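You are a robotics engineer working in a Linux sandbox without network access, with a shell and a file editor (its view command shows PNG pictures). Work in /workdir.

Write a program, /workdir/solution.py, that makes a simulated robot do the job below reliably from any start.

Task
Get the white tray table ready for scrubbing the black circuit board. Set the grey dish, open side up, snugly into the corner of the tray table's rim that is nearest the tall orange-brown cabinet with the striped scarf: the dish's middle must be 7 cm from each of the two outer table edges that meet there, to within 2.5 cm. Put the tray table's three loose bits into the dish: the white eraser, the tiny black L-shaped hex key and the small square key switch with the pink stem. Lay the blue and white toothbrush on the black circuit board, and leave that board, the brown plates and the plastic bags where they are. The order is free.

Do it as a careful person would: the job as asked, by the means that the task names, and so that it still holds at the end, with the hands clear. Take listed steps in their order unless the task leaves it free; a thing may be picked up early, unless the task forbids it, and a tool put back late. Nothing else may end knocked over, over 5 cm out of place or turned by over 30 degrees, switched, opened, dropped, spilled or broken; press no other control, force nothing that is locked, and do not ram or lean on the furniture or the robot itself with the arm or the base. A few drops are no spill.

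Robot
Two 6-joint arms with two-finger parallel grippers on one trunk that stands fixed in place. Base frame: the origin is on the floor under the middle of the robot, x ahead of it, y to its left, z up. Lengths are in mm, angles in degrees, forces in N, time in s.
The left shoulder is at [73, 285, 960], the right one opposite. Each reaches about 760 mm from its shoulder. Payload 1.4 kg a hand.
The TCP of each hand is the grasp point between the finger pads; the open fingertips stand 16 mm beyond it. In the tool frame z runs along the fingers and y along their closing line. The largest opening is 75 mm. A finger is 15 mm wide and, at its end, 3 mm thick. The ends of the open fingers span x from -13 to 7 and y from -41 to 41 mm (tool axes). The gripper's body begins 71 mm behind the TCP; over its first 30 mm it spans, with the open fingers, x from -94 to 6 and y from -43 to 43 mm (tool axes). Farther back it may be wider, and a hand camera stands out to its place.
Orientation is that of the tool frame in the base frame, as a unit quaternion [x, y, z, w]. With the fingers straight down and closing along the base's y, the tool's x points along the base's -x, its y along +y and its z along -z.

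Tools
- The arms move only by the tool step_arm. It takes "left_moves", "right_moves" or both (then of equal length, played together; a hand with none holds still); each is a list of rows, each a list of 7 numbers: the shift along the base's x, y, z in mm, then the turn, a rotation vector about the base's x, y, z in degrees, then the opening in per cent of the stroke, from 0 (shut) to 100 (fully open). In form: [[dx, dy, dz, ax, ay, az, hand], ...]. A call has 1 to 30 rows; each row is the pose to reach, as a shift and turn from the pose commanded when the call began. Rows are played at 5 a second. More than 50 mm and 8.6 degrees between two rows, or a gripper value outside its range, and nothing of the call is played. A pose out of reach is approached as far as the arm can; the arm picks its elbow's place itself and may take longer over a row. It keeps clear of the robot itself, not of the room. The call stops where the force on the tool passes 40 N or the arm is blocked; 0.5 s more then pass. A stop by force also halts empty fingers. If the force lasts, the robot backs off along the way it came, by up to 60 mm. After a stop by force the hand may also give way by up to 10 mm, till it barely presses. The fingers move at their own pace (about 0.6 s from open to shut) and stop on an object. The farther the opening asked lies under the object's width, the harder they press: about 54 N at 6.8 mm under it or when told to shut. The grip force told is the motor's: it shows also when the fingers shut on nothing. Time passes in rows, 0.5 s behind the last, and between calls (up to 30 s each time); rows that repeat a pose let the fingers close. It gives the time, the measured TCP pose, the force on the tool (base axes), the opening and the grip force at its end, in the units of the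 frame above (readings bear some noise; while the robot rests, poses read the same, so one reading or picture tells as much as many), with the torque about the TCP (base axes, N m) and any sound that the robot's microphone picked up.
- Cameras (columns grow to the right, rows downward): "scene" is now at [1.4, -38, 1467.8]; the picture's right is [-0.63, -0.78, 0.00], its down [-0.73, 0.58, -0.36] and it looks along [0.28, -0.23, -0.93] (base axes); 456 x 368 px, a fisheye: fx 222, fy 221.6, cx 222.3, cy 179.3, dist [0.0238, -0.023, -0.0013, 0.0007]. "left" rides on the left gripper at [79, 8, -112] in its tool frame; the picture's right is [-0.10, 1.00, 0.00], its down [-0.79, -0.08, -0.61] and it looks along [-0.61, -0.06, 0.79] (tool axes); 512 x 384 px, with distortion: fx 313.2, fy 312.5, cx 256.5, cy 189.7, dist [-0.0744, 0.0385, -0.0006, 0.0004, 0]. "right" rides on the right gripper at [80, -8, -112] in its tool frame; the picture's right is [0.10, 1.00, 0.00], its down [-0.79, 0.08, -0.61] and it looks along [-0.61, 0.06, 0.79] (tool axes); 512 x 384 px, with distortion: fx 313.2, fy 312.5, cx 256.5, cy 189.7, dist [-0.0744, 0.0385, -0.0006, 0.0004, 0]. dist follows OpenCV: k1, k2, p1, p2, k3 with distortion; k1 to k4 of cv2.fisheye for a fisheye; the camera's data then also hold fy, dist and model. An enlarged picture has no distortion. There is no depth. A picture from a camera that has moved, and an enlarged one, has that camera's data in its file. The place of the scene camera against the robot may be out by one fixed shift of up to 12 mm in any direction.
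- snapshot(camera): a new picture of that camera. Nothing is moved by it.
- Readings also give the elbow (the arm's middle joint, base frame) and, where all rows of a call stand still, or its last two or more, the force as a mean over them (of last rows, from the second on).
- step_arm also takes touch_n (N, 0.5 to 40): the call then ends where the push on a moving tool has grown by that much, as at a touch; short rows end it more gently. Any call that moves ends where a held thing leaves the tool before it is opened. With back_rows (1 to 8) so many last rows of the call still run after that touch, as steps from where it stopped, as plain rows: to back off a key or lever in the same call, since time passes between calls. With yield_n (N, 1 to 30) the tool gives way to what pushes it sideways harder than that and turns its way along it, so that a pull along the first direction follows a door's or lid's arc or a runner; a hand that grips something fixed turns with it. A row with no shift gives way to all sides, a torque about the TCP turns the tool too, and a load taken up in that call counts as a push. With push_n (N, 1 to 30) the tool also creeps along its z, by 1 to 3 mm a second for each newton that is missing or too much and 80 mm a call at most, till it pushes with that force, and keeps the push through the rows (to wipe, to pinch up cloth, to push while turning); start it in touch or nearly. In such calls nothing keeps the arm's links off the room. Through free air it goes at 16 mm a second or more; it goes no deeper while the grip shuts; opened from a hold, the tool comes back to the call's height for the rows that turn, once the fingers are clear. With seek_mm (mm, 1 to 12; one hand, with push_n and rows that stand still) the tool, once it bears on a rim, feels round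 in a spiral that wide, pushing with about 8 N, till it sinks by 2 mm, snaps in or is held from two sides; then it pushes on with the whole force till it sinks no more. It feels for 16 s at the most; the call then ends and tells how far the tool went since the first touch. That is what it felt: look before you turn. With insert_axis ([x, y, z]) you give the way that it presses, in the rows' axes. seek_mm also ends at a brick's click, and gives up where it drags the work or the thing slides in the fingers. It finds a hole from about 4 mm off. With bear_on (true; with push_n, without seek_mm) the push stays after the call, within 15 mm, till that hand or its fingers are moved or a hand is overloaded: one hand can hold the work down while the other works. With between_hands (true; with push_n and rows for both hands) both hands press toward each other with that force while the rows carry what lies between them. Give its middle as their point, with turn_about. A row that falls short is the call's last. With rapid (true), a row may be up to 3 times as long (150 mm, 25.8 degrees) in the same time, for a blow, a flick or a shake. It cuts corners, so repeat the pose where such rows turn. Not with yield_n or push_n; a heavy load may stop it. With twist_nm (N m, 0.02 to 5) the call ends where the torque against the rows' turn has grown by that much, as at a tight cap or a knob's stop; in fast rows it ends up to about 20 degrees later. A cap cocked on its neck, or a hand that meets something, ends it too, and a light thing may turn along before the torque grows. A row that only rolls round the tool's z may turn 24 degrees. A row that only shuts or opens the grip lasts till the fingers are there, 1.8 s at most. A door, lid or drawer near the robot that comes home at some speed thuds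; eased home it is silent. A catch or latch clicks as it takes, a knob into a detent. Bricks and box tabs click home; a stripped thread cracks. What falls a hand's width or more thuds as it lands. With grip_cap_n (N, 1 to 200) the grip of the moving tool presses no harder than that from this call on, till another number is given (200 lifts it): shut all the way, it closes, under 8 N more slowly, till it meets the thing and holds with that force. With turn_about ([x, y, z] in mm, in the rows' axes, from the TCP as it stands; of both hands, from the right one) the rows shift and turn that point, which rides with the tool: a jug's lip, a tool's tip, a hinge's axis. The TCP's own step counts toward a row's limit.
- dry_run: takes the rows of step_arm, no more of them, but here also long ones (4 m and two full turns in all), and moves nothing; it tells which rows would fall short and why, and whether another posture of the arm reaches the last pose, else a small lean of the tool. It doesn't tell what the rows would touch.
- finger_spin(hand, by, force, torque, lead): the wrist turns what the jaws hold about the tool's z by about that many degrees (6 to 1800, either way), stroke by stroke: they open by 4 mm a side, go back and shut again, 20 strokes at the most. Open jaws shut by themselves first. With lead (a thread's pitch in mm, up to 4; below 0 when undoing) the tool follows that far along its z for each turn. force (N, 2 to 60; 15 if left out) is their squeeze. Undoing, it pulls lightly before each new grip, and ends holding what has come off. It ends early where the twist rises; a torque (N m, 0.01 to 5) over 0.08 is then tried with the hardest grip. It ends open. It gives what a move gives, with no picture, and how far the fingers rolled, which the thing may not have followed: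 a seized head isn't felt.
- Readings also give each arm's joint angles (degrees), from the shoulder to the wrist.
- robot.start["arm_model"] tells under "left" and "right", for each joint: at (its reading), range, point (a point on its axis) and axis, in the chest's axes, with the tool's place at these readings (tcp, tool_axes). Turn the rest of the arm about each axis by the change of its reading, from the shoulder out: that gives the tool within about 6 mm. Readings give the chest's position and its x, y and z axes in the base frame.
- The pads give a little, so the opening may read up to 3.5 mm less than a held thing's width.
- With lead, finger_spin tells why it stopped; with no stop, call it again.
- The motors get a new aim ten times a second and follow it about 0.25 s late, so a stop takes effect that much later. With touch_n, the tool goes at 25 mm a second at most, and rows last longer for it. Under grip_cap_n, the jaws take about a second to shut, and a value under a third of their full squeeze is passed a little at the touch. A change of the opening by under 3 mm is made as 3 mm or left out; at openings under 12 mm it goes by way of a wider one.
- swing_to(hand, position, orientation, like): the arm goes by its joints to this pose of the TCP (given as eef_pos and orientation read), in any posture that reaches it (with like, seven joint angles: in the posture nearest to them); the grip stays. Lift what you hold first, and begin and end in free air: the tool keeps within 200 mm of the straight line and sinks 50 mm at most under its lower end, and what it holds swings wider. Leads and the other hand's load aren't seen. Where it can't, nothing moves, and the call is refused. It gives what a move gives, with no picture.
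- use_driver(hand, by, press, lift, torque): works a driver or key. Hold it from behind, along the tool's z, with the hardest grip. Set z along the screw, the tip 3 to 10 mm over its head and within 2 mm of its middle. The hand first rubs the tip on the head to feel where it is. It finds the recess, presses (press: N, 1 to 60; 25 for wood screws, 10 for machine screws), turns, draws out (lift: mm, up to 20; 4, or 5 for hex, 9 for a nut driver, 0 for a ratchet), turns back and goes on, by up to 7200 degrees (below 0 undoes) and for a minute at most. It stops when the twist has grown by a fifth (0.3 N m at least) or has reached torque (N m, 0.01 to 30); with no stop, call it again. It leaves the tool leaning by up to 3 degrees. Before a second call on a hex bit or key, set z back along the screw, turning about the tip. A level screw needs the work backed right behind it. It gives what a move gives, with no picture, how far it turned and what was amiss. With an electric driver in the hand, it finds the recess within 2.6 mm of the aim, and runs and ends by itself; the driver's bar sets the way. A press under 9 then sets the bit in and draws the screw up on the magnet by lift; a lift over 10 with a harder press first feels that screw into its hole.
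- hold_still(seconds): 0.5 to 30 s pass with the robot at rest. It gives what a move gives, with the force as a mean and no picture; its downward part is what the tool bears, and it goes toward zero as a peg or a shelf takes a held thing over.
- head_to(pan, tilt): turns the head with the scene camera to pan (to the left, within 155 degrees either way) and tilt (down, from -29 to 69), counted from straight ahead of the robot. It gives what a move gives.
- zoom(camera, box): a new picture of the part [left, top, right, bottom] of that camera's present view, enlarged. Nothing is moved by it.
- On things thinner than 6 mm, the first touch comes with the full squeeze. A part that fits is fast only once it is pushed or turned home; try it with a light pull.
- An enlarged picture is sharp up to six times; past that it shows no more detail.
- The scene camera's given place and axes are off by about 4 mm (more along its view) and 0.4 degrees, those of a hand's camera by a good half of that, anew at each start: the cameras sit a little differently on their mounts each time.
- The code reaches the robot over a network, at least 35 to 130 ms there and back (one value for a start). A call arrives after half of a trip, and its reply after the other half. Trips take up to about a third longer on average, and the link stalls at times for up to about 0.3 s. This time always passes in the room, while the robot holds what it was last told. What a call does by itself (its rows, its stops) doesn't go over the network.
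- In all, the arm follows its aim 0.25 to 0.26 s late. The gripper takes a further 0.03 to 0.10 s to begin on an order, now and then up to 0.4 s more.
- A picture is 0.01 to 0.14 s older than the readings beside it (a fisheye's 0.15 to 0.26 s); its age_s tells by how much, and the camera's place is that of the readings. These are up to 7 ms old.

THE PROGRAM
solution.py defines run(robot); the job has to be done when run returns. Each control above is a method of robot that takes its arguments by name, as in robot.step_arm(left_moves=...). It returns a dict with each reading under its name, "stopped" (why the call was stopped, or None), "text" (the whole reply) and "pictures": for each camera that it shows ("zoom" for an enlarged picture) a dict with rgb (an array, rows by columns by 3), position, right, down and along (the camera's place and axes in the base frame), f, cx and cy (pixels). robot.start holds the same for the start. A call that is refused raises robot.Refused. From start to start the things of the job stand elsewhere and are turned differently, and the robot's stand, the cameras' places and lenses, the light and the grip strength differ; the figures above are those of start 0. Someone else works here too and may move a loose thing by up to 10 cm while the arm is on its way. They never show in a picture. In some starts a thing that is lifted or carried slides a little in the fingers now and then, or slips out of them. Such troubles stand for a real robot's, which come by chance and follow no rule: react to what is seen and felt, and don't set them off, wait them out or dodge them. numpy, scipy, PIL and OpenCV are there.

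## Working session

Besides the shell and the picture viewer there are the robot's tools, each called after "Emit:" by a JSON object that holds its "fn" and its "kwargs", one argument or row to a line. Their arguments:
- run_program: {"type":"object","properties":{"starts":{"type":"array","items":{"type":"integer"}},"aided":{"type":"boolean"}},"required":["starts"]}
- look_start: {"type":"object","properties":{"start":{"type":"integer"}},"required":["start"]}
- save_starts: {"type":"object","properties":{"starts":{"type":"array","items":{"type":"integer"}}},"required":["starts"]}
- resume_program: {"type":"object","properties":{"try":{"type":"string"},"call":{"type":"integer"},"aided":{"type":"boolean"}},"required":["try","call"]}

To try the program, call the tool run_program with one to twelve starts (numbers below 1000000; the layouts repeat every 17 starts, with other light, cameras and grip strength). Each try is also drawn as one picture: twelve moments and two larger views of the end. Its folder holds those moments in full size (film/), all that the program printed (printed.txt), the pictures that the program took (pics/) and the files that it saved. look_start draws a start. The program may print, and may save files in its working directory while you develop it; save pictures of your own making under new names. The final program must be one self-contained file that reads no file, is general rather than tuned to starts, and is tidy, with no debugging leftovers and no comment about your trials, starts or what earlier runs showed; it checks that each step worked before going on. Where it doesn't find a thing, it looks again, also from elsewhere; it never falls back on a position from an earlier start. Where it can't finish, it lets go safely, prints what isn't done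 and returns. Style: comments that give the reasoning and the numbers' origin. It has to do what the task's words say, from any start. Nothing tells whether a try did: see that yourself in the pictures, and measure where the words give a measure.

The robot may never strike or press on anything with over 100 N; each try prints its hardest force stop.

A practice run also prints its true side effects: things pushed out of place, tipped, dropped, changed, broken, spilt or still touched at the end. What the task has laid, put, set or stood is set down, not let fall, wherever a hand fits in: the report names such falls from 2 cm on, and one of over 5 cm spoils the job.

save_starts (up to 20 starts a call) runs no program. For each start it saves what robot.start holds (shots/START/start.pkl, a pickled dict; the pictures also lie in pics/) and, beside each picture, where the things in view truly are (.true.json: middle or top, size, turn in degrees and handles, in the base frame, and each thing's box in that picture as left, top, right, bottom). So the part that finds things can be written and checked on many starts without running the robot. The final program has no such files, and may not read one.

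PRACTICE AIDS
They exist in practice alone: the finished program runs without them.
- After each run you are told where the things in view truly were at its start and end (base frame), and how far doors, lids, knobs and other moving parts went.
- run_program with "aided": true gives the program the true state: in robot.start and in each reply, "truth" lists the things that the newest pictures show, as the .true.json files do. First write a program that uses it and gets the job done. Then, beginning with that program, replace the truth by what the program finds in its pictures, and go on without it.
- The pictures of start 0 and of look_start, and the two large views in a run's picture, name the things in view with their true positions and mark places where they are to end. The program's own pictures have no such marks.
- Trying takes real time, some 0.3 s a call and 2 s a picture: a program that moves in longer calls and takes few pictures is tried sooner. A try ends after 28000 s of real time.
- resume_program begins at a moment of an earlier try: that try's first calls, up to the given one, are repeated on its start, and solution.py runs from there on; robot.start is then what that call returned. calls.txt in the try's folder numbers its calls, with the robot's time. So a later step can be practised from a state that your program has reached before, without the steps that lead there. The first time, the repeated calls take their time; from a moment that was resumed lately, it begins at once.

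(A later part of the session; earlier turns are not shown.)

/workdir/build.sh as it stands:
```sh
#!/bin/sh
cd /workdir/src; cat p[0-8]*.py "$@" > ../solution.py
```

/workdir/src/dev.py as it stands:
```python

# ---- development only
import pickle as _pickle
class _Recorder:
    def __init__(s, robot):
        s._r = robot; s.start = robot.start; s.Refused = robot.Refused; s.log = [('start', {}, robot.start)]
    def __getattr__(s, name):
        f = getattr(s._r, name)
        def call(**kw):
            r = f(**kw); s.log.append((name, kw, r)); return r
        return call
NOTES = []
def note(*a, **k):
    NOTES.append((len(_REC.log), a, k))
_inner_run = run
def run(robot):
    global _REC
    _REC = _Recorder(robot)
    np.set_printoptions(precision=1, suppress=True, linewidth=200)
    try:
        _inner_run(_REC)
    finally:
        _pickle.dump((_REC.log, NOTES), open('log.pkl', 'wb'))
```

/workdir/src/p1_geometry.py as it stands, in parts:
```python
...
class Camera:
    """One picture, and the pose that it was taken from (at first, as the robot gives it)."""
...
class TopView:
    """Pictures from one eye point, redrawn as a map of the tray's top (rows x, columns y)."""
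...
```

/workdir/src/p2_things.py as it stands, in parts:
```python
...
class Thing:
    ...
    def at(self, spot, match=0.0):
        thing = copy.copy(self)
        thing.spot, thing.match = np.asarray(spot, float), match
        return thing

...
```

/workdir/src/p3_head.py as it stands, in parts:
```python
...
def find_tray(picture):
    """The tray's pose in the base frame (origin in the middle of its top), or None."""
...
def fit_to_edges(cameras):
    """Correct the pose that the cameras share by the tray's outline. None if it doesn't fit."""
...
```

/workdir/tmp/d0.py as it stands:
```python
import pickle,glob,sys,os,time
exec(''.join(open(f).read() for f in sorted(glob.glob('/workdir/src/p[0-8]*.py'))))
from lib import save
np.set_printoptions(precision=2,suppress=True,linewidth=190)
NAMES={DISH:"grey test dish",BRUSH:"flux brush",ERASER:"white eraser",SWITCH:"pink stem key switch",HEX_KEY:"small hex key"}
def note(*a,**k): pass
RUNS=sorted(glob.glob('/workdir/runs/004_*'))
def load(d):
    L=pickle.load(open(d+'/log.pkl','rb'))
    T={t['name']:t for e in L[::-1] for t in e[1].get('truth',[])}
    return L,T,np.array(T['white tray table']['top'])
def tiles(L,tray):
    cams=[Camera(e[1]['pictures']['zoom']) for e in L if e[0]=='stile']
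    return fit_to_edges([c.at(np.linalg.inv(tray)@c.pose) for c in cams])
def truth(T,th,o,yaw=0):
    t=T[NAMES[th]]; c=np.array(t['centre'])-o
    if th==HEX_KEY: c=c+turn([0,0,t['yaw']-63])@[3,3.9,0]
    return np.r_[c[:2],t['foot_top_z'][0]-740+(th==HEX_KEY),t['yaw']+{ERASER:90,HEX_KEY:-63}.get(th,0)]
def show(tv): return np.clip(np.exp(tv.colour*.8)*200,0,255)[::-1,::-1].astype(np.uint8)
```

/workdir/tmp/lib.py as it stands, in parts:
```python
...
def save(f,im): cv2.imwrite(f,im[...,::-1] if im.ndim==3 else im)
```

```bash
        self.tray, self.corner = tray, np.sign(cabinet)
        self.hand = Hand(self.robot, tray, reply)
        self.look()
        self.calibrate()

    def look(self):
        """Park the hand and survey the tray, in four enlarged quarters of about 0.6 mm a pixel."""
        self.park()
        for _ in range(3):
            cameras = []
            for x, y in lattice((-1, 1), (-1, 1)):
                quarter = lattice((-10, TRAY.half[0] + 30), (-10, TRAY.half[1] + 25), (0, 15)) * [x, y, 1]
                pixels = self.overview.project(apply(self.tray, quarter))
                box = np.r_[np.floor(pixels.min(0)), np.ceil(pixels.max(0))].tolist()
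                camera = Camera(self.robot.zoom(camera="scene", box=box)["pictures"]["zoom"])
                cameras.append(camera.at(np.linalg.inv(self.tray) @ camera.pose))
            cameras = fit_to_edges(cameras)
            if cameras:
                self.survey = Survey(cameras, self.expected)
                self.expected.update({name: thing.spot for name, thing in self.survey.things.items()})
                note("survey", *[f"{n} {t.spot} {t.match:.2f};" for n, t in self.survey.things.items()], survey=True)
                return
        raise Setback("the tray's edges don't show clearly")

    def calibrate(self):
        """Show the hand's camera the board from several postures that span those of the work."""
        hand = self.hand
        if not self.survey.board.any():
            raise Setback("the circuit board is not to be seen")
        board = np.r_[self.survey.places[self.survey.board].mean(0), 0]
        landmarks, shots = Landmarks(self.survey), []
        # Fingertips from the board's middle, yaw and lean; the first, high view takes in the most.
        for x, y, z, yaw, lean in ((-100, -140, 140, 0, 0), (-40, -110, 90, -50, 0), (30, -60, 70, 10, 20),
                                   (-30, -150, 70, 75, 0), (-110, -90, 60, 20, 10)):
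            hand.move(tips_at(board + [x, y, z], yaw, lean), 150, tries=1)
            shots.append((hand.angles, *hand.snapshot()))
        shift = mount_error([camera for _, camera, _ in shots], hand.given_mount)
        hand.mount = frame(place=shift) @ hand.given_mount
        fitted = [hand.calibration.learn(angles, tool, hand.mount, camera, landmarks) for angles, camera, tool in shots]
        if sum(fitted) < 3:
            raise Setback("the hand's camera doesn't agree with the head's")

    def see_again(self, thing):
        """The thing as the hand's camera shows it, if it still lies where the head saw it."""
        view = self.hand.look(thing.spot, thing.length / 2 + 45)
        seen = thing.find(view, lambda places: np.full(len(places), thing.spot[2]), thing.spot)
        note("again", thing.name, seen and seen.spot - thing.spot, seen and seen.match)
        if seen:
            seen.spot[3] = thing.spot[3] + wrapped(seen.spot[3] - thing.spot[3], thing.period)
        # The two cameras agree to about 3 mm.
        if not seen or np.linalg.norm(seen.spot[:2] - thing.spot[:2]) > 9 or abs(seen.spot[3] - thing.spot[3]) > 25:
            raise Setback(f"the {thing.name} is not where it was")
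        return seen

    # --- what is wanted

    def is_done(self, name):
        things = self.survey.things
        if name not in things:
            return False
        spot = things[name].spot
        if name == BRUSH:
            return bearing(self.survey, spot)[0, 2:-2].min() > 5
        if name == DISH:
            goals = goals_in_corner(self.corner)
            return ((np.abs(goals[:, :2] - spot[:2]).max(1) < 5) & (np.abs(wrapped(goals[:, 3] - spot[3])) < 4)).any()
        return DISH in things and things[DISH].beyond(spot) < -7

    def plan(self, name):
        things = self.survey.things
        if name not in things or (name in BITS and DISH not in things) or not self.survey.board.any():
            return None
        if name == DISH:
            goals = goals_in_corner(self.corner)
        else:
            goals = goals_on_board(self.survey) if name == BRUSH else goals_in_dish(things[DISH])
        return make_plan(self.hand, self.survey, things[name], goals) if len(goals) else None

    # --- moving things

    def park(self):
        hand = self.hand
        hand.rise(HOVER)
        hand.opening = STROKE
        if np.abs(difference(hand.from_base @ PARKED["right"], hand.read)).max() > 20:
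            hand.shift(difference(hand.from_base @ PARKED["right"], hand.read), 150)

    def pick(self, thing, plan):
        """Grasp a thing, and return the tool's pose in its frame."""
        hand = self.hand
        hand.opening = STROKE
        hand.move(at_height(thing.pose @ plan.hold, HOVER), 150, within=5, tries=2)
        thing = self.see_again(thing)
        grasp = thing.pose @ plan.hold
        hand.opening = plan.opening
        hand.move(at_height(grasp, max(thing.spot[2] + thing.height, Dish.height * (thing.spot[2] > 0)) + 7), 60, within=1.5)
        if hand.touch_down(grasp) > 6:
            raise Setback(f"a finger came down on something beside the {thing.name}")
        # The fingers bring the thing to their middle, but leave it where it lies along their width.
        hold = plan.hold.copy()
        along = hold[:3, :3] @ [0, 1, 0]
        left = (np.linalg.inv(thing.pose) @ hand.pose)[:3, 3] - hold[:3, 3]
        hold[:2, 3] += (left - along * (left @ along))[:2]
        width = hand.grip(0)
        note("shut", width, plan.width)
        if not hand.holds or not plan.width - 6 < width < plan.width + 5:
            hand.grip(plan.opening)
            raise Setback(f"the fingers shut to {width:.0f} mm on the {thing.name}")
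        return hold

    def carry(self, goal, height):
        """Lift, and go level to above the goal in short legs, so that the height stays right."""
        hand = self.hand
        hand.rise(height)
        goal = at_height(goal, height)
        left = difference(goal, hand.pose)
        legs = int(np.ceil(max(np.linalg.norm(left[:3]) / 70, np.linalg.norm(left[3:]) / 35)))
        for leg in range(legs - 1, 0, -1):
            hand.move(nudged(goal, -left * leg / legs), 80, tries=1)
        hand.move(goal, 80)
        if not hand.holds:
            raise Setback("the hand is empty")

    def transfer(self, name, plan):
        hand, thing = self.hand, self.survey.things[name]
        note("plan", name, tips_of(thing.pose @ plan.hold), yaw_of(thing.pose @ plan.hold), np.degrees(np.arccos(-plan.hold[2, 2])), plan.opening, plan.goal)
        hold = self.pick(thing, plan)
        origin, goal = hand.pose, flat(plan.goal) @ hold
        if name == DISH:
            goal = frame(place=(*(-5 * self.corner), 0)) @ goal
        self.carry(goal, Dish.floor + 7 if name == DISH else CARRY)
        if name in BITS:
            try:
                self.see_again(self.survey.things[DISH])
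            except Setback:
                note("dish not confirmed")
        if hand.touch_down(goal) > 7:
            raise Setback(f"the {name} came down on something")
        if name == DISH:
            hand.shift(np.r_[9 * self.corner, 0, 0, 0, 0], 10)
            hand.relax()
        hand.grip(release(plan))
        self.expected[name] = plan.goal

    def work(self):
        attempts = Counter()
        while True:
            self.look()
            for name in (*BITS, BRUSH, DISH):
                plan = not self.is_done(name) and attempts[name] < 3 and self.plan(name)
                if plan:
                    break
            else:
                return
            attempts[name] += 1
            try:
                self.transfer(name, plan)
            except Setback as setback:
                print(f"{name}: {setback}")
                if self.hand.holds:
                    self.hand.touch_down(at_height(self.hand.pose, 0))
                    self.hand.grip(release(plan))


def run(robot):
    job = Job(robot)
    job.prepare()
    job.work()
    print("not done:", [name for name in FORMS if not job.is_done(name)])
E
cd ..; ./build.sh dev.py; cd tmp; sed -i 's/^NAMES=.*/NAMES={DISH:"grey test dish",BRUSH:"flux brush",ERASER:"white eraser",SWITCH:"pink stem key switch",HEX_KEY:"small hex key"}\ndef note(*a,**k): pass/; s/th is HEX_KEY/th==HEX_KEY/g' d0.py; cat > d5.py <<'E'
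from d0 import *
class R: pass
ims=[]
for d in RUNS[int(sys.argv[1])::2]:
    L,T,o=load(d); tray=frame(place=o); r=R(); r.start=L[0][1]
    job=Job(r); job.tray=tray; job.corner=np.array([-1,-1]); job.hand=Hand(r,tray,r.start); t0=time.time()
    job.survey=sv=Survey(tiles(L,tray),{th:truth(T,th,o) for th in FORMS}); out=f'{d[-7:]} {time.time()-t0:.1f}s'
    im=show(sv.view)[::-1,::-1].copy()
    for m,c in((sv.board,(255,0,0)),(sv.bags,(0,160,0))): cv2.drawContours(im,cv2.findContours(m.astype(np.uint8),cv2.RETR_LIST,cv2.CHAIN_APPROX_NONE)[0],-1,c,1)
    def poly(P,c): cv2.polylines(im,[cv2.convexHull(sv.view.pixels(P).round().astype(np.int32))],True,c,2)
    for n in (*BITS,BRUSH,DISH):
        t0=time.time(); p=job.plan(n); th=sv.things[n]
        if not p: out+=' | none'; continue
        out+=f' | {th.match:.2f} yaw {yaw_of(th.pose@p.hold):.0f}>{yaw_of(flat(p.goal)@p.hold):.0f} lean {np.degrees(np.arccos(-p.hold[2,2])):.0f} gap {p.opening-p.width:.0f} {time.time()-t0:.1f}s'
        for s in (1,-1): poly(apply(th.pose@p.hold,finger(s*p.opening/2)[:16]),(255,0,255)); poly(apply(flat(p.goal)@p.hold,finger(s*release(p)/2)[:16]),(0,200,200))
        poly(apply(flat(p.goal),sides(th.length,th.width,0,0,50)[0]),(255,200,0))
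        if n!=DISH: sv.things[n]=th.at(p.goal)
    print(out); ims.append(cv2.resize(im[::-1,::-1][150:],None,fx=.7,fy=.7,interpolation=cv2.INTER_AREA))
save(f'a{sys.argv[1]}.png',np.vstack([np.hstack(ims[:3]),np.hstack(ims[3:])]))
E
export OMP_NUM_THREADS=1 OPENBLAS_NUM_THREADS=1; python d5.py 0 > o0 2>&1 & python d5.py 1 > o1 2>&1; wait; cat o0 o1
```

```text
/workdir/tmp/d5.py:14: RuntimeWarning: invalid value encountered in arccos
  out+=f' | {th.match:.2f} yaw {yaw_of(th.pose@p.hold):.0f}>{yaw_of(flat(p.goal)@p.hold):.0f} lean {np.degrees(np.arccos(-p.hold[2,2])):.0f} gap {p.opening-p.width:.0f} {time.time()-t0:.1f}s'
_start1 2.0s | 0.86 yaw 3>1 lean 0 gap 20 0.6s | 0.98 yaw 44>46 lean 16 gap 20 0.5s | 0.94 yaw -8>1 lean 0 gap 20 0.5s | 0.86 yaw -7>2 lean 8 gap 20 0.4s | 0.61 yaw 1>-0 lean 8 gap 16 0.5s
start14 1.1s | 0.78 yaw 7>14 lean 0 gap 20 0.3s | 0.97 yaw 54>44 lean 24 gap 20 0.3s | 0.90 yaw 20>14 lean 0 gap 18 0.3s | 0.91 yaw -0>2 lean 8 gap 20 0.2s | 0.66 yaw 89>90 lean 0 gap 18 0.3s
start16 1.0s | 0.82 yaw -50>-50 lean 0 gap 16 0.3s | 0.98 yaw -11>-5 lean 16 gap 20 0.3s | 0.95 yaw 33>-20 lean 0 gap 20 0.3s | 0.83 yaw -10>2 lean 8 gap 20 0.2s | 0.70 yaw -5>0 lean 0 gap 18 0.3s
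_start3 1.0s | 0.86 yaw 18>6 lean 0 gap 16 0.3s | 0.97 yaw -4>-9 lean 24 gap 20 0.3s | 0.93 yaw -26>6 lean 0 gap 20 0.2s | 0.86 yaw -1>2 lean 8 gap 20 0.2s | 0.76 yaw 6>-0 lean 0 gap 18 0.3s
_start5 1.0s | 0.75 yaw -1>-1 lean 0 gap 20 0.3s | 0.98 yaw 23>14 lean 24 gap 20 0.2s | 0.95 yaw 61>-1 lean 0 gap 20 0.3s | 0.92 yaw -0>2 lean 8 gap 20 0.2s | 0.71 yaw -1>0 lean 0 gap 16 0.3s
_start8 1.2s | 0.80 yaw -79>-90 lean nan gap 20 0.3s | 0.97 yaw 89>90 lean 8 gap 18 0.2s | 0.88 yaw -21>0 lean 16 gap 20 0.2s | 0.76 yaw -4>2 lean 0 gap 20 0.2s | 0.70 yaw 0>-0 lean 0 gap 20 0.3s
start10 1.5s | 0.82 yaw 5>3 lean 16 gap 20 0.4s | 0.88 yaw 59>93 lean 0 gap 20 0.3s | 0.89 yaw -19>-12 lean 24 gap 20 0.3s | 0.82 yaw -1>2 lean 0 gap 20 0.2s | 0.73 yaw 3>-0 lean 16 gap 15 0.3s
start15 1.4s | 0.67 yaw 55>75 lean 0 gap 20 0.3s | 0.98 yaw 33>30 lean 32 gap 16 0.2s | 0.94 yaw 39>15 lean 16 gap 20 0.2s | 0.87 yaw 0>2 lean 24 gap 20 0.3s | 0.69 yaw -0>-0 lean 16 gap 20 0.4s
start19 1.0s | 0.77 yaw -10>-5 lean 16 gap 20 0.3s | 0.96 yaw -23>-20 lean 16 gap 20 0.3s | 0.95 yaw -30>-35 lean 24 gap 20 0.4s | 0.86 yaw -0>2 lean 24 gap 20 0.3s | 0.69 yaw -5>-0 lean 24 gap 18 0.3s
_start4 1.2s | 0.72 yaw -8>-3 lean 16 gap 18 0.4s | 0.97 yaw 43>42 lean 32 gap 20 0.3s | 0.89 yaw -6>-3 lean 24 gap 20 0.3s | 0.86 yaw -0>2 lean 16 gap 20 0.3s | 0.66 yaw -3>0 lean 0 gap 15 0.4s
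_start7 1.4s | 0.86 yaw 1>3 lean 0 gap 18 0.4s | 0.98 yaw -0>3 lean 24 gap 20 0.4s | 0.89 yaw -20>3 lean 16 gap 20 0.4s | 0.91 yaw -0>2 lean 8 gap 20 0.3s | 0.71 yaw 3>-0 lean 0 gap 16 0.5s
_start9 1.4s | 0.82 yaw 73>71 lean 0 gap 20 0.4s | 0.99 yaw -5>-4 lean 16 gap 20 0.2s | 0.98 yaw 26>26 lean 0 gap 20 0.2s | 0.87 yaw 2>2 lean 8 gap 20 0.2s | 0.70 yaw -94>-90 lean 0 gap 18 0.3s
```

View /workdir/tmp/a0.png

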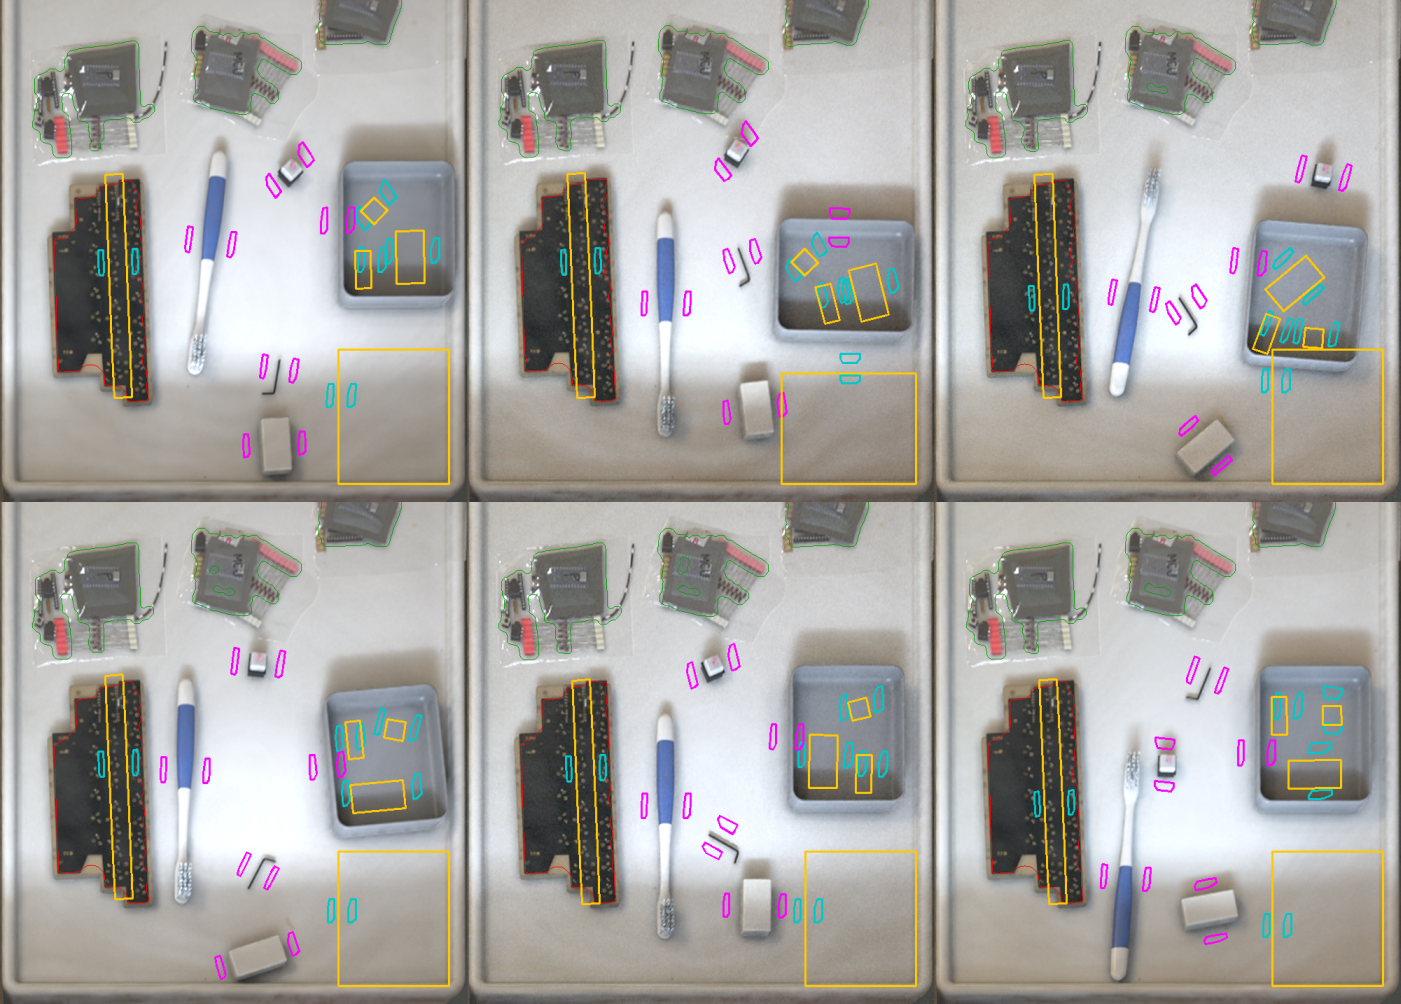

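```bash
cd /workdir; sed -i 's/np.degrees(np.arccos(-plan.hold\[2, 2\]))/np.degrees(np.arccos(min(1, -plan.hold[2, 2])))/' src/p7_job.py; ./build.sh dev.py; cat > tmp/notes.py <<'E'
import pickle,sys,numpy as np
np.set_printoptions(precision=1,suppress=True,linewidth=200)
args=sys.argv[1:]; rng=None; skip=('at','likeness')
if args[0].startswith('-'): rng=list(map(int,args.pop(0)[1:].split(':'))); skip=()
for d in args:
    log,N=pickle.load(open(d+'/log.pkl','rb')); print('==',d,len(log))
    for i,a,k in N:
        if a[0] in skip or (rng and not rng[0]<=i<=rng[1]): continue
        print(i,*[round(float(x),2) if isinstance(x,(float,np.floating)) else x for x in a])
E
```

```text
(no output)
```

Emit:
{"fn": "run_program", "kwargs": {
  "starts": [3,8,4],
  "aided": true
}}

```text
start 3: the program ran to its end; ended at 192 s after 146 calls; force stops 0; side effects: none; picture: runs/006_start3/film.png
truly, at the start (base frame, mm): grey test dish middle [491.0, -275.0, 749.0], turned 5.0 degrees; white tray table top [550.0, -150.0, 740.0], turned 180.0 degrees; white eraser middle [327.0, -169.0, 746.0], turned -162.0 degrees; test dish top [491.0, -275.0, 744.0], turned 5.0 degrees; small hex key middle [403.0, -172.0, 742.0], turned -143.0 degrees; flux brush middle [470.0, -108.0, 748.0], turned 179.0 degrees; black circuit board middle [468.0, -37.0, 747.0], turned 180.0 degrees; flat pin box middle [368.0, -406.0, 703.0], turned 160.0 degrees; brown stepped plate middle [466.0, -36.0, 744.0], turned 180.0 degrees; brown stepped plate middle [466.0, -36.0, 741.0], turned 180.0 degrees; kitchen scale middle [330.0, 230.0, 749.0], turned 180.0 degrees; small white carton middle [472.0, -406.0, 711.0], turned -178.0 degrees; striped scarf middle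 [121.0, -456.0, 776.0]; coiled black cable middle [540.0, -416.0, 701.0]; black shawl middle [165.0, -488.0, 671.0]; audio jack middle [607.0, 7.0, 743.0], turned 173.0 degrees
truly, at the end (base frame, mm): grey test dish middle [491.0, -284.0, 749.0], turned 2.0 degrees; white tray table top [550.0, -150.0, 740.0], turned 180.0 degrees; white eraser middle [467.0, -280.0, 750.0], turned -177.0 degrees; test dish top [491.0, -284.0, 744.0], turned 2.0 degrees; small hex key middle [516.0, -257.0, 746.0], turned -112.0 degrees; pink stem key switch middle [522.0, -299.0, 751.0], turned -102.0 degrees; flux brush middle [471.0, -55.0, 756.0], turned -177.0 degrees; black circuit board middle [468.0, -41.0, 747.0], turned 180.0 degrees; kitchen scale middle [330.0, 230.0, 749.0], turned 180.0 degrees; sponge middle [275.0, 450.0, 756.0]; striped scarf middle [121.0, -456.0, 776.0]; flat pin box middle [368.0, -406.0, 703.0], turned 160.0 degrees; black probe middle [526.0, 243.0, 745.0], turned -90.0 degrees; small white carton middle [472.0, -406.0, 711.0], turned -178.0 degrees; red probe middle [571.0, 243.0, 745.0], turned -91.0 degrees; black shawl middle [165.0, -488.0, 671.0]
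not done: ['grey dish', 'eraser', 'key switch', 'hex key']

start 8: the program ran to its end; ended at 235 s after 179 calls; force stops 0; side effects: none; picture: runs/006_start8/film.png
truly, at the start (base frame, mm): grey test dish middle [510.0, -270.0, 749.0], turned -180.0 degrees; white tray table top [550.0, -150.0, 740.0], turned -180.0 degrees; white eraser middle [368.0, -184.0, 746.0], turned 11.0 degrees; test dish top [510.0, -270.0, 744.0], turned -180.0 degrees; small hex key middle [560.0, -179.0, 742.0], turned 43.0 degrees; pink stem key switch middle [491.0, -149.0, 747.0], turned -92.0 degrees; flux brush middle [404.0, -114.0, 748.0], turned -4.0 degrees; black circuit board middle [468.0, -36.0, 747.0], turned 180.0 degrees; brown stepped plate middle [466.0, -36.0, 744.0], turned 180.0 degrees; brown stepped plate middle [466.0, -36.0, 741.0], turned 180.0 degrees; flat pin box middle [368.0, -406.0, 703.0], turned 160.0 degrees; striped scarf middle [121.0, -456.0, 776.0]; kitchen scale middle [330.0, 230.0, 749.0], turned 180.0 degrees; small white carton middle [472.0, -406.0, 711.0], turned -178.0 degrees; narrow red and cream diode strip middle [605.0, -34.0, 742.0], turned 93.0 degrees; audio jack middle [607.0, 7.0, 743.0], turned 173.0 degrees
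truly, at the end (base frame, mm): grey test dish middle [366.0, -286.0, 749.0], turned 180.0 degrees; white tray table top [550.0, -150.0, 740.0], turned -180.0 degrees; white eraser middle [345.0, -291.0, 750.0], turned 1.0 degrees; test dish top [366.0, -286.0, 744.0], turned 180.0 degrees; small hex key middle [387.0, -259.0, 746.0], turned 66.0 degrees; pink stem key switch middle [388.0, -301.0, 751.0], turned -90.0 degrees; flux brush middle [468.0, -48.0, 756.0], turned 4.0 degrees; black circuit board middle [468.0, -32.0, 747.0], turned -178.0 degrees; kitchen scale middle [330.0, 230.0, 749.0], turned 180.0 degrees; sponge middle [275.0, 450.0, 756.0]; striped scarf middle [121.0, -456.0, 776.0]; flat pin box middle [368.0, -406.0, 703.0], turned 160.0 degrees; black probe middle [526.0, 243.0, 745.0], turned -90.0 degrees; small white carton middle [472.0, -406.0, 711.0], turned -178.0 degrees; red probe middle [571.0, 243.0, 745.0], turned -91.0 degrees; black shawl middle [165.0, -488.0, 671.0]
not done: []

start 4: the program ran to its end; ended at 224 s after 179 calls; force stops 0; side effects: none; picture: runs/006_start4/film.png
truly, at the start (base frame, mm): grey test dish middle [515.0, -301.0, 749.0], turned -3.0 degrees; white tray table top [600.0, -200.0, 740.0], turned 180.0 degrees; white eraser middle [452.0, -220.0, 746.0], turned 82.0 degrees; test dish top [515.0, -301.0, 744.0], turned -3.0 degrees; pink stem key switch middle [621.0, -298.0, 747.0], turned -136.0 degrees; flux brush middle [490.0, -170.0, 748.0], turned 180.0 degrees; black circuit board middle [518.0, -87.0, 747.0], turned 180.0 degrees; flat pin box middle [418.0, -456.0, 703.0], turned 160.0 degrees; striped scarf middle [171.0, -506.0, 776.0]; kitchen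 scale middle [380.0, 180.0, 749.0], turned 180.0 degrees; small white carton middle [522.0, -456.0, 711.0], turned -178.0 degrees; brown stepped plate middle [516.0, -86.0, 744.0], turned 180.0 degrees; brown stepped plate middle [516.0, -86.0, 741.0], turned 180.0 degrees; black shawl middle [215.0, -538.0, 671.0]; coiled black cable middle [590.0, -466.0, 701.0]; card coaster middle [661.0, -452.0, 701.0], turned -155.0 degrees
truly, at the end (base frame, mm): grey test dish middle [416.0, -336.0, 749.0], turned 0.0 degrees; white tray table top [600.0, -200.0, 740.0], turned 180.0 degrees; white eraser middle [400.0, -346.0, 750.0], turned 90.0 degrees; test dish top [416.0, -336.0, 744.0], turned 0.0 degrees; small hex key middle [434.0, -312.0, 746.0], turned 63.0 degrees; pink stem key switch middle [459.0, -322.0, 751.0], turned -2.0 degrees; flux brush middle [518.0, -101.0, 756.0], turned -177.0 degrees; black circuit board middle [518.0, -87.0, 747.0], turned -180.0 degrees; kitchen scale middle [380.0, 180.0, 749.0], turned 180.0 degrees; sponge middle [325.0, 400.0, 756.0]; striped scarf middle [171.0, -506.0, 776.0]; flat pin box middle [418.0, -456.0, 703.0], turned 160.0 degrees; black probe middle [576.0, 193.0, 745.0], turned -90.0 degrees; small white carton middle [522.0, -456.0, 711.0], turned -178.0 degrees; black shawl middle [215.0, -538.0, 671.0]; short masking tape middle [456.0, 553.0, 745.0]
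key switch: the key switch came down on something
not done: ['key switch']
```

```bash
cd /workdir; python tmp/notes.py runs/006_start3 runs/006_start8 runs/006_start4 | cut -c1-230; cat > tmp/sv.py <<'E'
# sv.py out run:surveyindex ... : mosaic of surveys
from d0 import *
def surveys(d):
    log,N=pickle.load(open(d+'/log.pkl','rb')); S=[]; cams=[]
    pic=[r for n,k,r in log if n=='snapshot' and 'scene' in r['pictures']][0]['pictures']['scene']; tray=find_tray(pic)
    for i,(n,k,r) in enumerate(log):
        if n=='zoom' and k['camera']=='scene':
            c=Camera(r['pictures']['zoom']); cams.append(c.at(np.linalg.inv(tray)@c.pose))
            if len(cams)==4: S.append((i,cams,r)); cams=[]
    return S,tray,log,N
if __name__=='__main__':
    ims=[]
    for a in sys.argv[1:]:
        d,ks=a.split(':'); S,*_=surveys('/workdir/runs/'+d)
        for k in ks.split(','):
            tv=TopView(fit_to_edges(S[int(k)][1]),(-265,-205),(110,175),.7); ims.append(show(tv))
    while len(ims)>3 and len(ims)%3: ims.append(ims[0]*0)
    save('/workdir/tmp/a.png',np.vstack([np.hstack(ims[i:i+3]) for i in range(0,len(ims),3)]))
E
cd tmp; python sv.py 006_start3:-2,-1 006_start8:-1 006_start4:2,3,-1
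```

```text
== runs/006_start3 147
8 survey grey dish [ -60.  -125.     0.     6.1] 0.75; toothbrush [-80.4  42.1   0.  179.2] 0.86; eraser [-224.2  -18.7    0.   108. ] 0.85; key switch [ 27.1 -19.9   0.   -3.6] 0.97; hex key [-151.1  -24.9    0.   153.8] 0.94;
23 survey grey dish [ -60.  -125.     0.     6.1] 0.75; toothbrush [-80.4  42.1   0.  179.2] 0.86; eraser [-224.1  -18.7    0.   108. ] 0.85; key switch [ 27.1 -19.9   0.   -3.6] 0.97; hex key [-151.1  -24.9    0.   153.8] 0.93;
23 plan eraser [-223.5  -20.4    0. ] 18.0 0.0 61.5 [ -85.4 -122.7    4.    96.1]
26 again eraser [-1.1  1.5  0.   0. ] 0.83
34 shut 39.6 45
39 again grey dish [-1.5 -3.   0.  -1.4] 0.73
53 survey grey dish [ -59.  -131.     0.     4.7] 0.59; toothbrush [-80.4  42.1   0.  179.2] 0.86; eraser [ -84.7 -127.1    4.    94.6] 0.74; key switch [ 27.1 -19.9   0.   -3.6] 0.97; hex key [-151.1  -24.9    0.   153.8] 0.94;
53 plan key switch [ 27.1 -19.9   0. ] -3.6 24.0 35 [ -27.5 -148.5    4.   349.7]
56 again key switch [2.1 0.8 0.  1.8] 0.98
68 shut 14.3 15
73 again grey dish [ 5.9 -3.6  0.  -1.5] 0.57
88 survey grey dish [ -59.  -132.     0.     4.7] 0.58; toothbrush [-80.4  42.1   0.  179.2] 0.86; eraser [ -84.5 -127.8    4.    94.6] 0.75; key switch [ -27.  -146.     4.    78.9] 0.95; hex key [-151.1  -24.9    0.   153.8] 0.9
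88 plan hex key [-151.4  -18.7    0. ] -26.2 8.0 22.3 [ -35.8 -110.     4.   184.7]
91 again hex key [-0.1  0.5  0.  -0.1] 0.89
96 shut 2.6 2.3
101 again grey dish [-15.7  -3.3   0.   -0.5] 0.6
101 dish not confirmed
116 survey toothbrush [-80.4  42.1   0.  179.2] 0.86; eraser [ -82.2 -130.4    0.    93.1] 0.75; key switch [ -25.  -150.2    0.    78.8] 0.95; hex key [ -33.5 -113.3    0.   185. ] 0.85;
116 plan toothbrush [-65.4  41.9   0. ] -0.78 16.0 33 [-79.5  98.5   8.  182.5]
119 again toothbrush [ 1.3  2.1  0.  -0.4] 0.76
130 shut 12.8 13
147 survey toothbrush [-79.6  96.    8.  182.3] 0.80; eraser [ -82.5 -130.5    0.    93. ] 0.75; key switch [ -25.  -150.1    0.    79.7] 0.95; hex key [ -33.5 -113.1    0.   184.4] 0.85;
== runs/006_start8 180
8 survey grey dish [ -40.9 -119.8    0.     0.4] 0.70; toothbrush [-146.    35.5    0.   355.5] 0.76; eraser [-183.2  -33.3    0.   101.3] 0.79; key switch [-59.    0.9   0.   -0.9] 0.97; hex key [ 15.4 -26.2   0.  339.4] 0.88;
23 survey grey dish [ -40.9 -119.8    0.     0.4] 0.70; toothbrush [-146.    35.5    0.   355.5] 0.76; eraser [-183.2  -33.3    0.   101.3] 0.79; key switch [-59.    0.8   0.    0. ] 0.97; hex key [ 15.4 -26.2   0.  339.4] 0.88;
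23 plan eraser [-183.2  -33.3    0. ] -78.72 0.0 44 [ -65.9 -125.     4.    90.5]
26 again eraser [-2.9  0.5  0.  -0.7] 0.87
36 shut 20.5 24
41 again grey dish [-2.  -1.7  0.  -0.4] 0.74
56 survey grey dish [ -46.7 -119.9    0.    -0.4] 0.63; toothbrush [-146.    35.7    0.   355.9] 0.76; eraser [ -67.9 -123.7    4.    90. ] 0.72; key switch [-59.    0.9   0.   -0.9] 0.97; hex key [ 15.4 -26.2   0.  339.4] 0.88;
56 plan key switch [-58.    0.9   0. ] 89.1 8.0 33 [ -21.8 -140.     4.    -0.4]
59 again key switch [0.9 3.8 0.  0. ] 0.99
69 shut 14.3 15
74 again grey dish [ 1.2 -1.6  0.   0.4] 0.66
89 survey grey dish [ -43.8 -119.2    0.    -0.4] 0.62; toothbrush [-146.    35.5    0.   355.5] 0.76; eraser [ -65.5 -124.1    4.    89.3] 0.73; key switch [ -21.2 -138.7    4.    -5.5] 0.87; hex key [ 15.4 -26.2   0.  339.4] 0.8
89 plan hex key [ 16.2 -32.4   0. ] -20.6 24.0 22.3 [-18.6 -94.4   4.   -0.4]
92 again hex key [1.8 0.  0.  0. ] 0.9
98 shut 2.3 2.3
103 again grey dish [ 4.  -2.9  0.  -1.1] 0.74
119 survey grey dish [ -42.9 -123.9    0.    -1.3] 0.61; toothbrush [-146.    35.5    0.   355.5] 0.75; eraser [ -64.9 -127.3    4.    90. ] 0.73; key switch [ -20.2 -142.4    4.    -5.5] 0.87; hex key [-17.3 -96.3   4.    0. ] 0.
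119 plan toothbrush [-160.9   36.7    0. ] -4.5 8.0 33 [-79.8 102.4   8.    2.4]
122 again toothbrush [0.2 3.  0.  0. ] 0.84
132 shut 12.0 13
149 survey grey dish [ -42.9 -123.9    0.    -1.3] 0.61; toothbrush [-82.  102.9   8.    4.5] 0.75; eraser [ -64.9 -127.3    4.    90. ] 0.73; key switch [ -20.1 -142.4    4.    -5.7] 0.88; hex key [-17.3 -96.3   4.    0. ] 0.81;
149 plan grey dish [-53.8 -77.5   4. ] -1.35 0.0 22.5 [-187.5 -137.5    0.     0. ]
152 again grey dish [ 0.1 -0.6  0.   0.5] 0.7
164 shut 2.0 2.5
180 survey grey dish [-185.3 -136.3    0.     0. ] 0.63; toothbrush [-82.  102.9   8.    4.5] 0.76; eraser [-206.5 -139.9    4.    90. ] 0.75; key switch [-162.5 -151.3    4.    -2.9] 0.93; hex key [-160.7 -104.9    4.     1.9] 0.
== runs/006_start4 180
8 survey grey dish [ -85.3 -100.7    0.    -2.8] 0.67; toothbrush [-109.8   30.2    0.   180.4] 0.85; eraser [-146.7  -19.8    0.   171.7] 0.74; key switch [ 22.  -97.9   0.   42.1] 0.97; hex key [ -7.3  -6.4   0.  355. ] 0.89;
23 survey grey dish [ -85.3 -100.7    0.    -2.8] 0.67; toothbrush [-109.8   30.2    0.   180.4] 0.85; eraser [-146.7  -19.8    0.   171.7] 0.74; key switch [ 22.1 -98.1   0.   43.2] 0.97; hex key [ -7.3  -6.4   0.  355. ] 0.89;
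23 plan eraser [-146.4  -17.3    0. ] -8.28 0.0 39 [-101.  -114.9    4.   177.2]
25 again eraser [-2.2  2.   0.   0. ] 0.74
36 shut 20.9 24
40 again grey dish [  1.   -1.7   0.  180. ] 0.75
54 survey grey dish [ -85.3 -106.7    0.    -2.8] 0.63; toothbrush [-109.8   30.2    0.   180.4] 0.85; eraser [-101.7 -116.5    4.    -2.3] 0.76; key switch [ 22.  -98.1   0.   44.1] 0.97; hex key [ -7.3  -6.5   0.  354.3] 0.89;
54 plan key switch [ 22.  -98.1   0. ] 44.1 32.0 35 [-54.4 -88.2   4.   42.2]
57 again key switch [2.6 0.5 0.  0.9] 0.99
68 shut 14.4 15
76 again grey dish None None
76 dish not confirmed
91 survey grey dish [ -89.4 -109.9    0.     0.4] 0.66; toothbrush [-109.8   30.2    0.   180.4] 0.85; eraser [-104.9 -119.3    4.     0. ] 0.77; hex key [ -7.3  -6.4   0.  353.8] 0.89;
91 plan hex key [ -4.9 -12.2   0. ] -6.2 24.0 22.3 [-64.6 -84.7   4.    0.4]
94 again hex key [3.7 2.  0.  1.2] 0.91
102 shut 2.5 2.3
106 again grey dish [ 2.7 -1.7  0.   0.5] 0.75
121 survey grey dish [ -87.5 -112.4    0.     0. ] 0.65; toothbrush [-109.8   30.2    0.   180.4] 0.85; eraser [-103.6 -121.3    4.     0. ] 0.78; hex key [-65.2 -87.    4.    0.6] 0.80;
121 plan toothbrush [-94.8  30.3   0. ] 0.36 16.0 33 [-78.1 102.2   8.  182.2]
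124 again toothbrush [ 1.9  2.1  0.  -0.4] 0.79
132 shut 12.6 13
150 survey grey dish [ -87.5 -112.4    0.     0. ] 0.65; toothbrush [-82.5  99.8   8.  183.4] 0.75; eraser [-103.6 -121.5    4.     0. ] 0.78; hex key [-65.2 -87.    4.    0.6] 0.80;
150 plan grey dish [-99.5 -66.2   4. ] -0.0 0.0 22.5 [-187.5 -137.5    0.     0. ]
153 again grey dish [2.8 0.4 0.  0. ] 0.7
164 shut 2.2 2.5
180 survey grey dish [-184.2 -136.4    0.     0.4] 0.61; toothbrush [-82.5 100.    8.  183. ] 0.77; eraser [-200.5 -145.1    4.     0. ] 0.78; hex key [-162.6 -108.1    4.    -0.6] 0.82;
```

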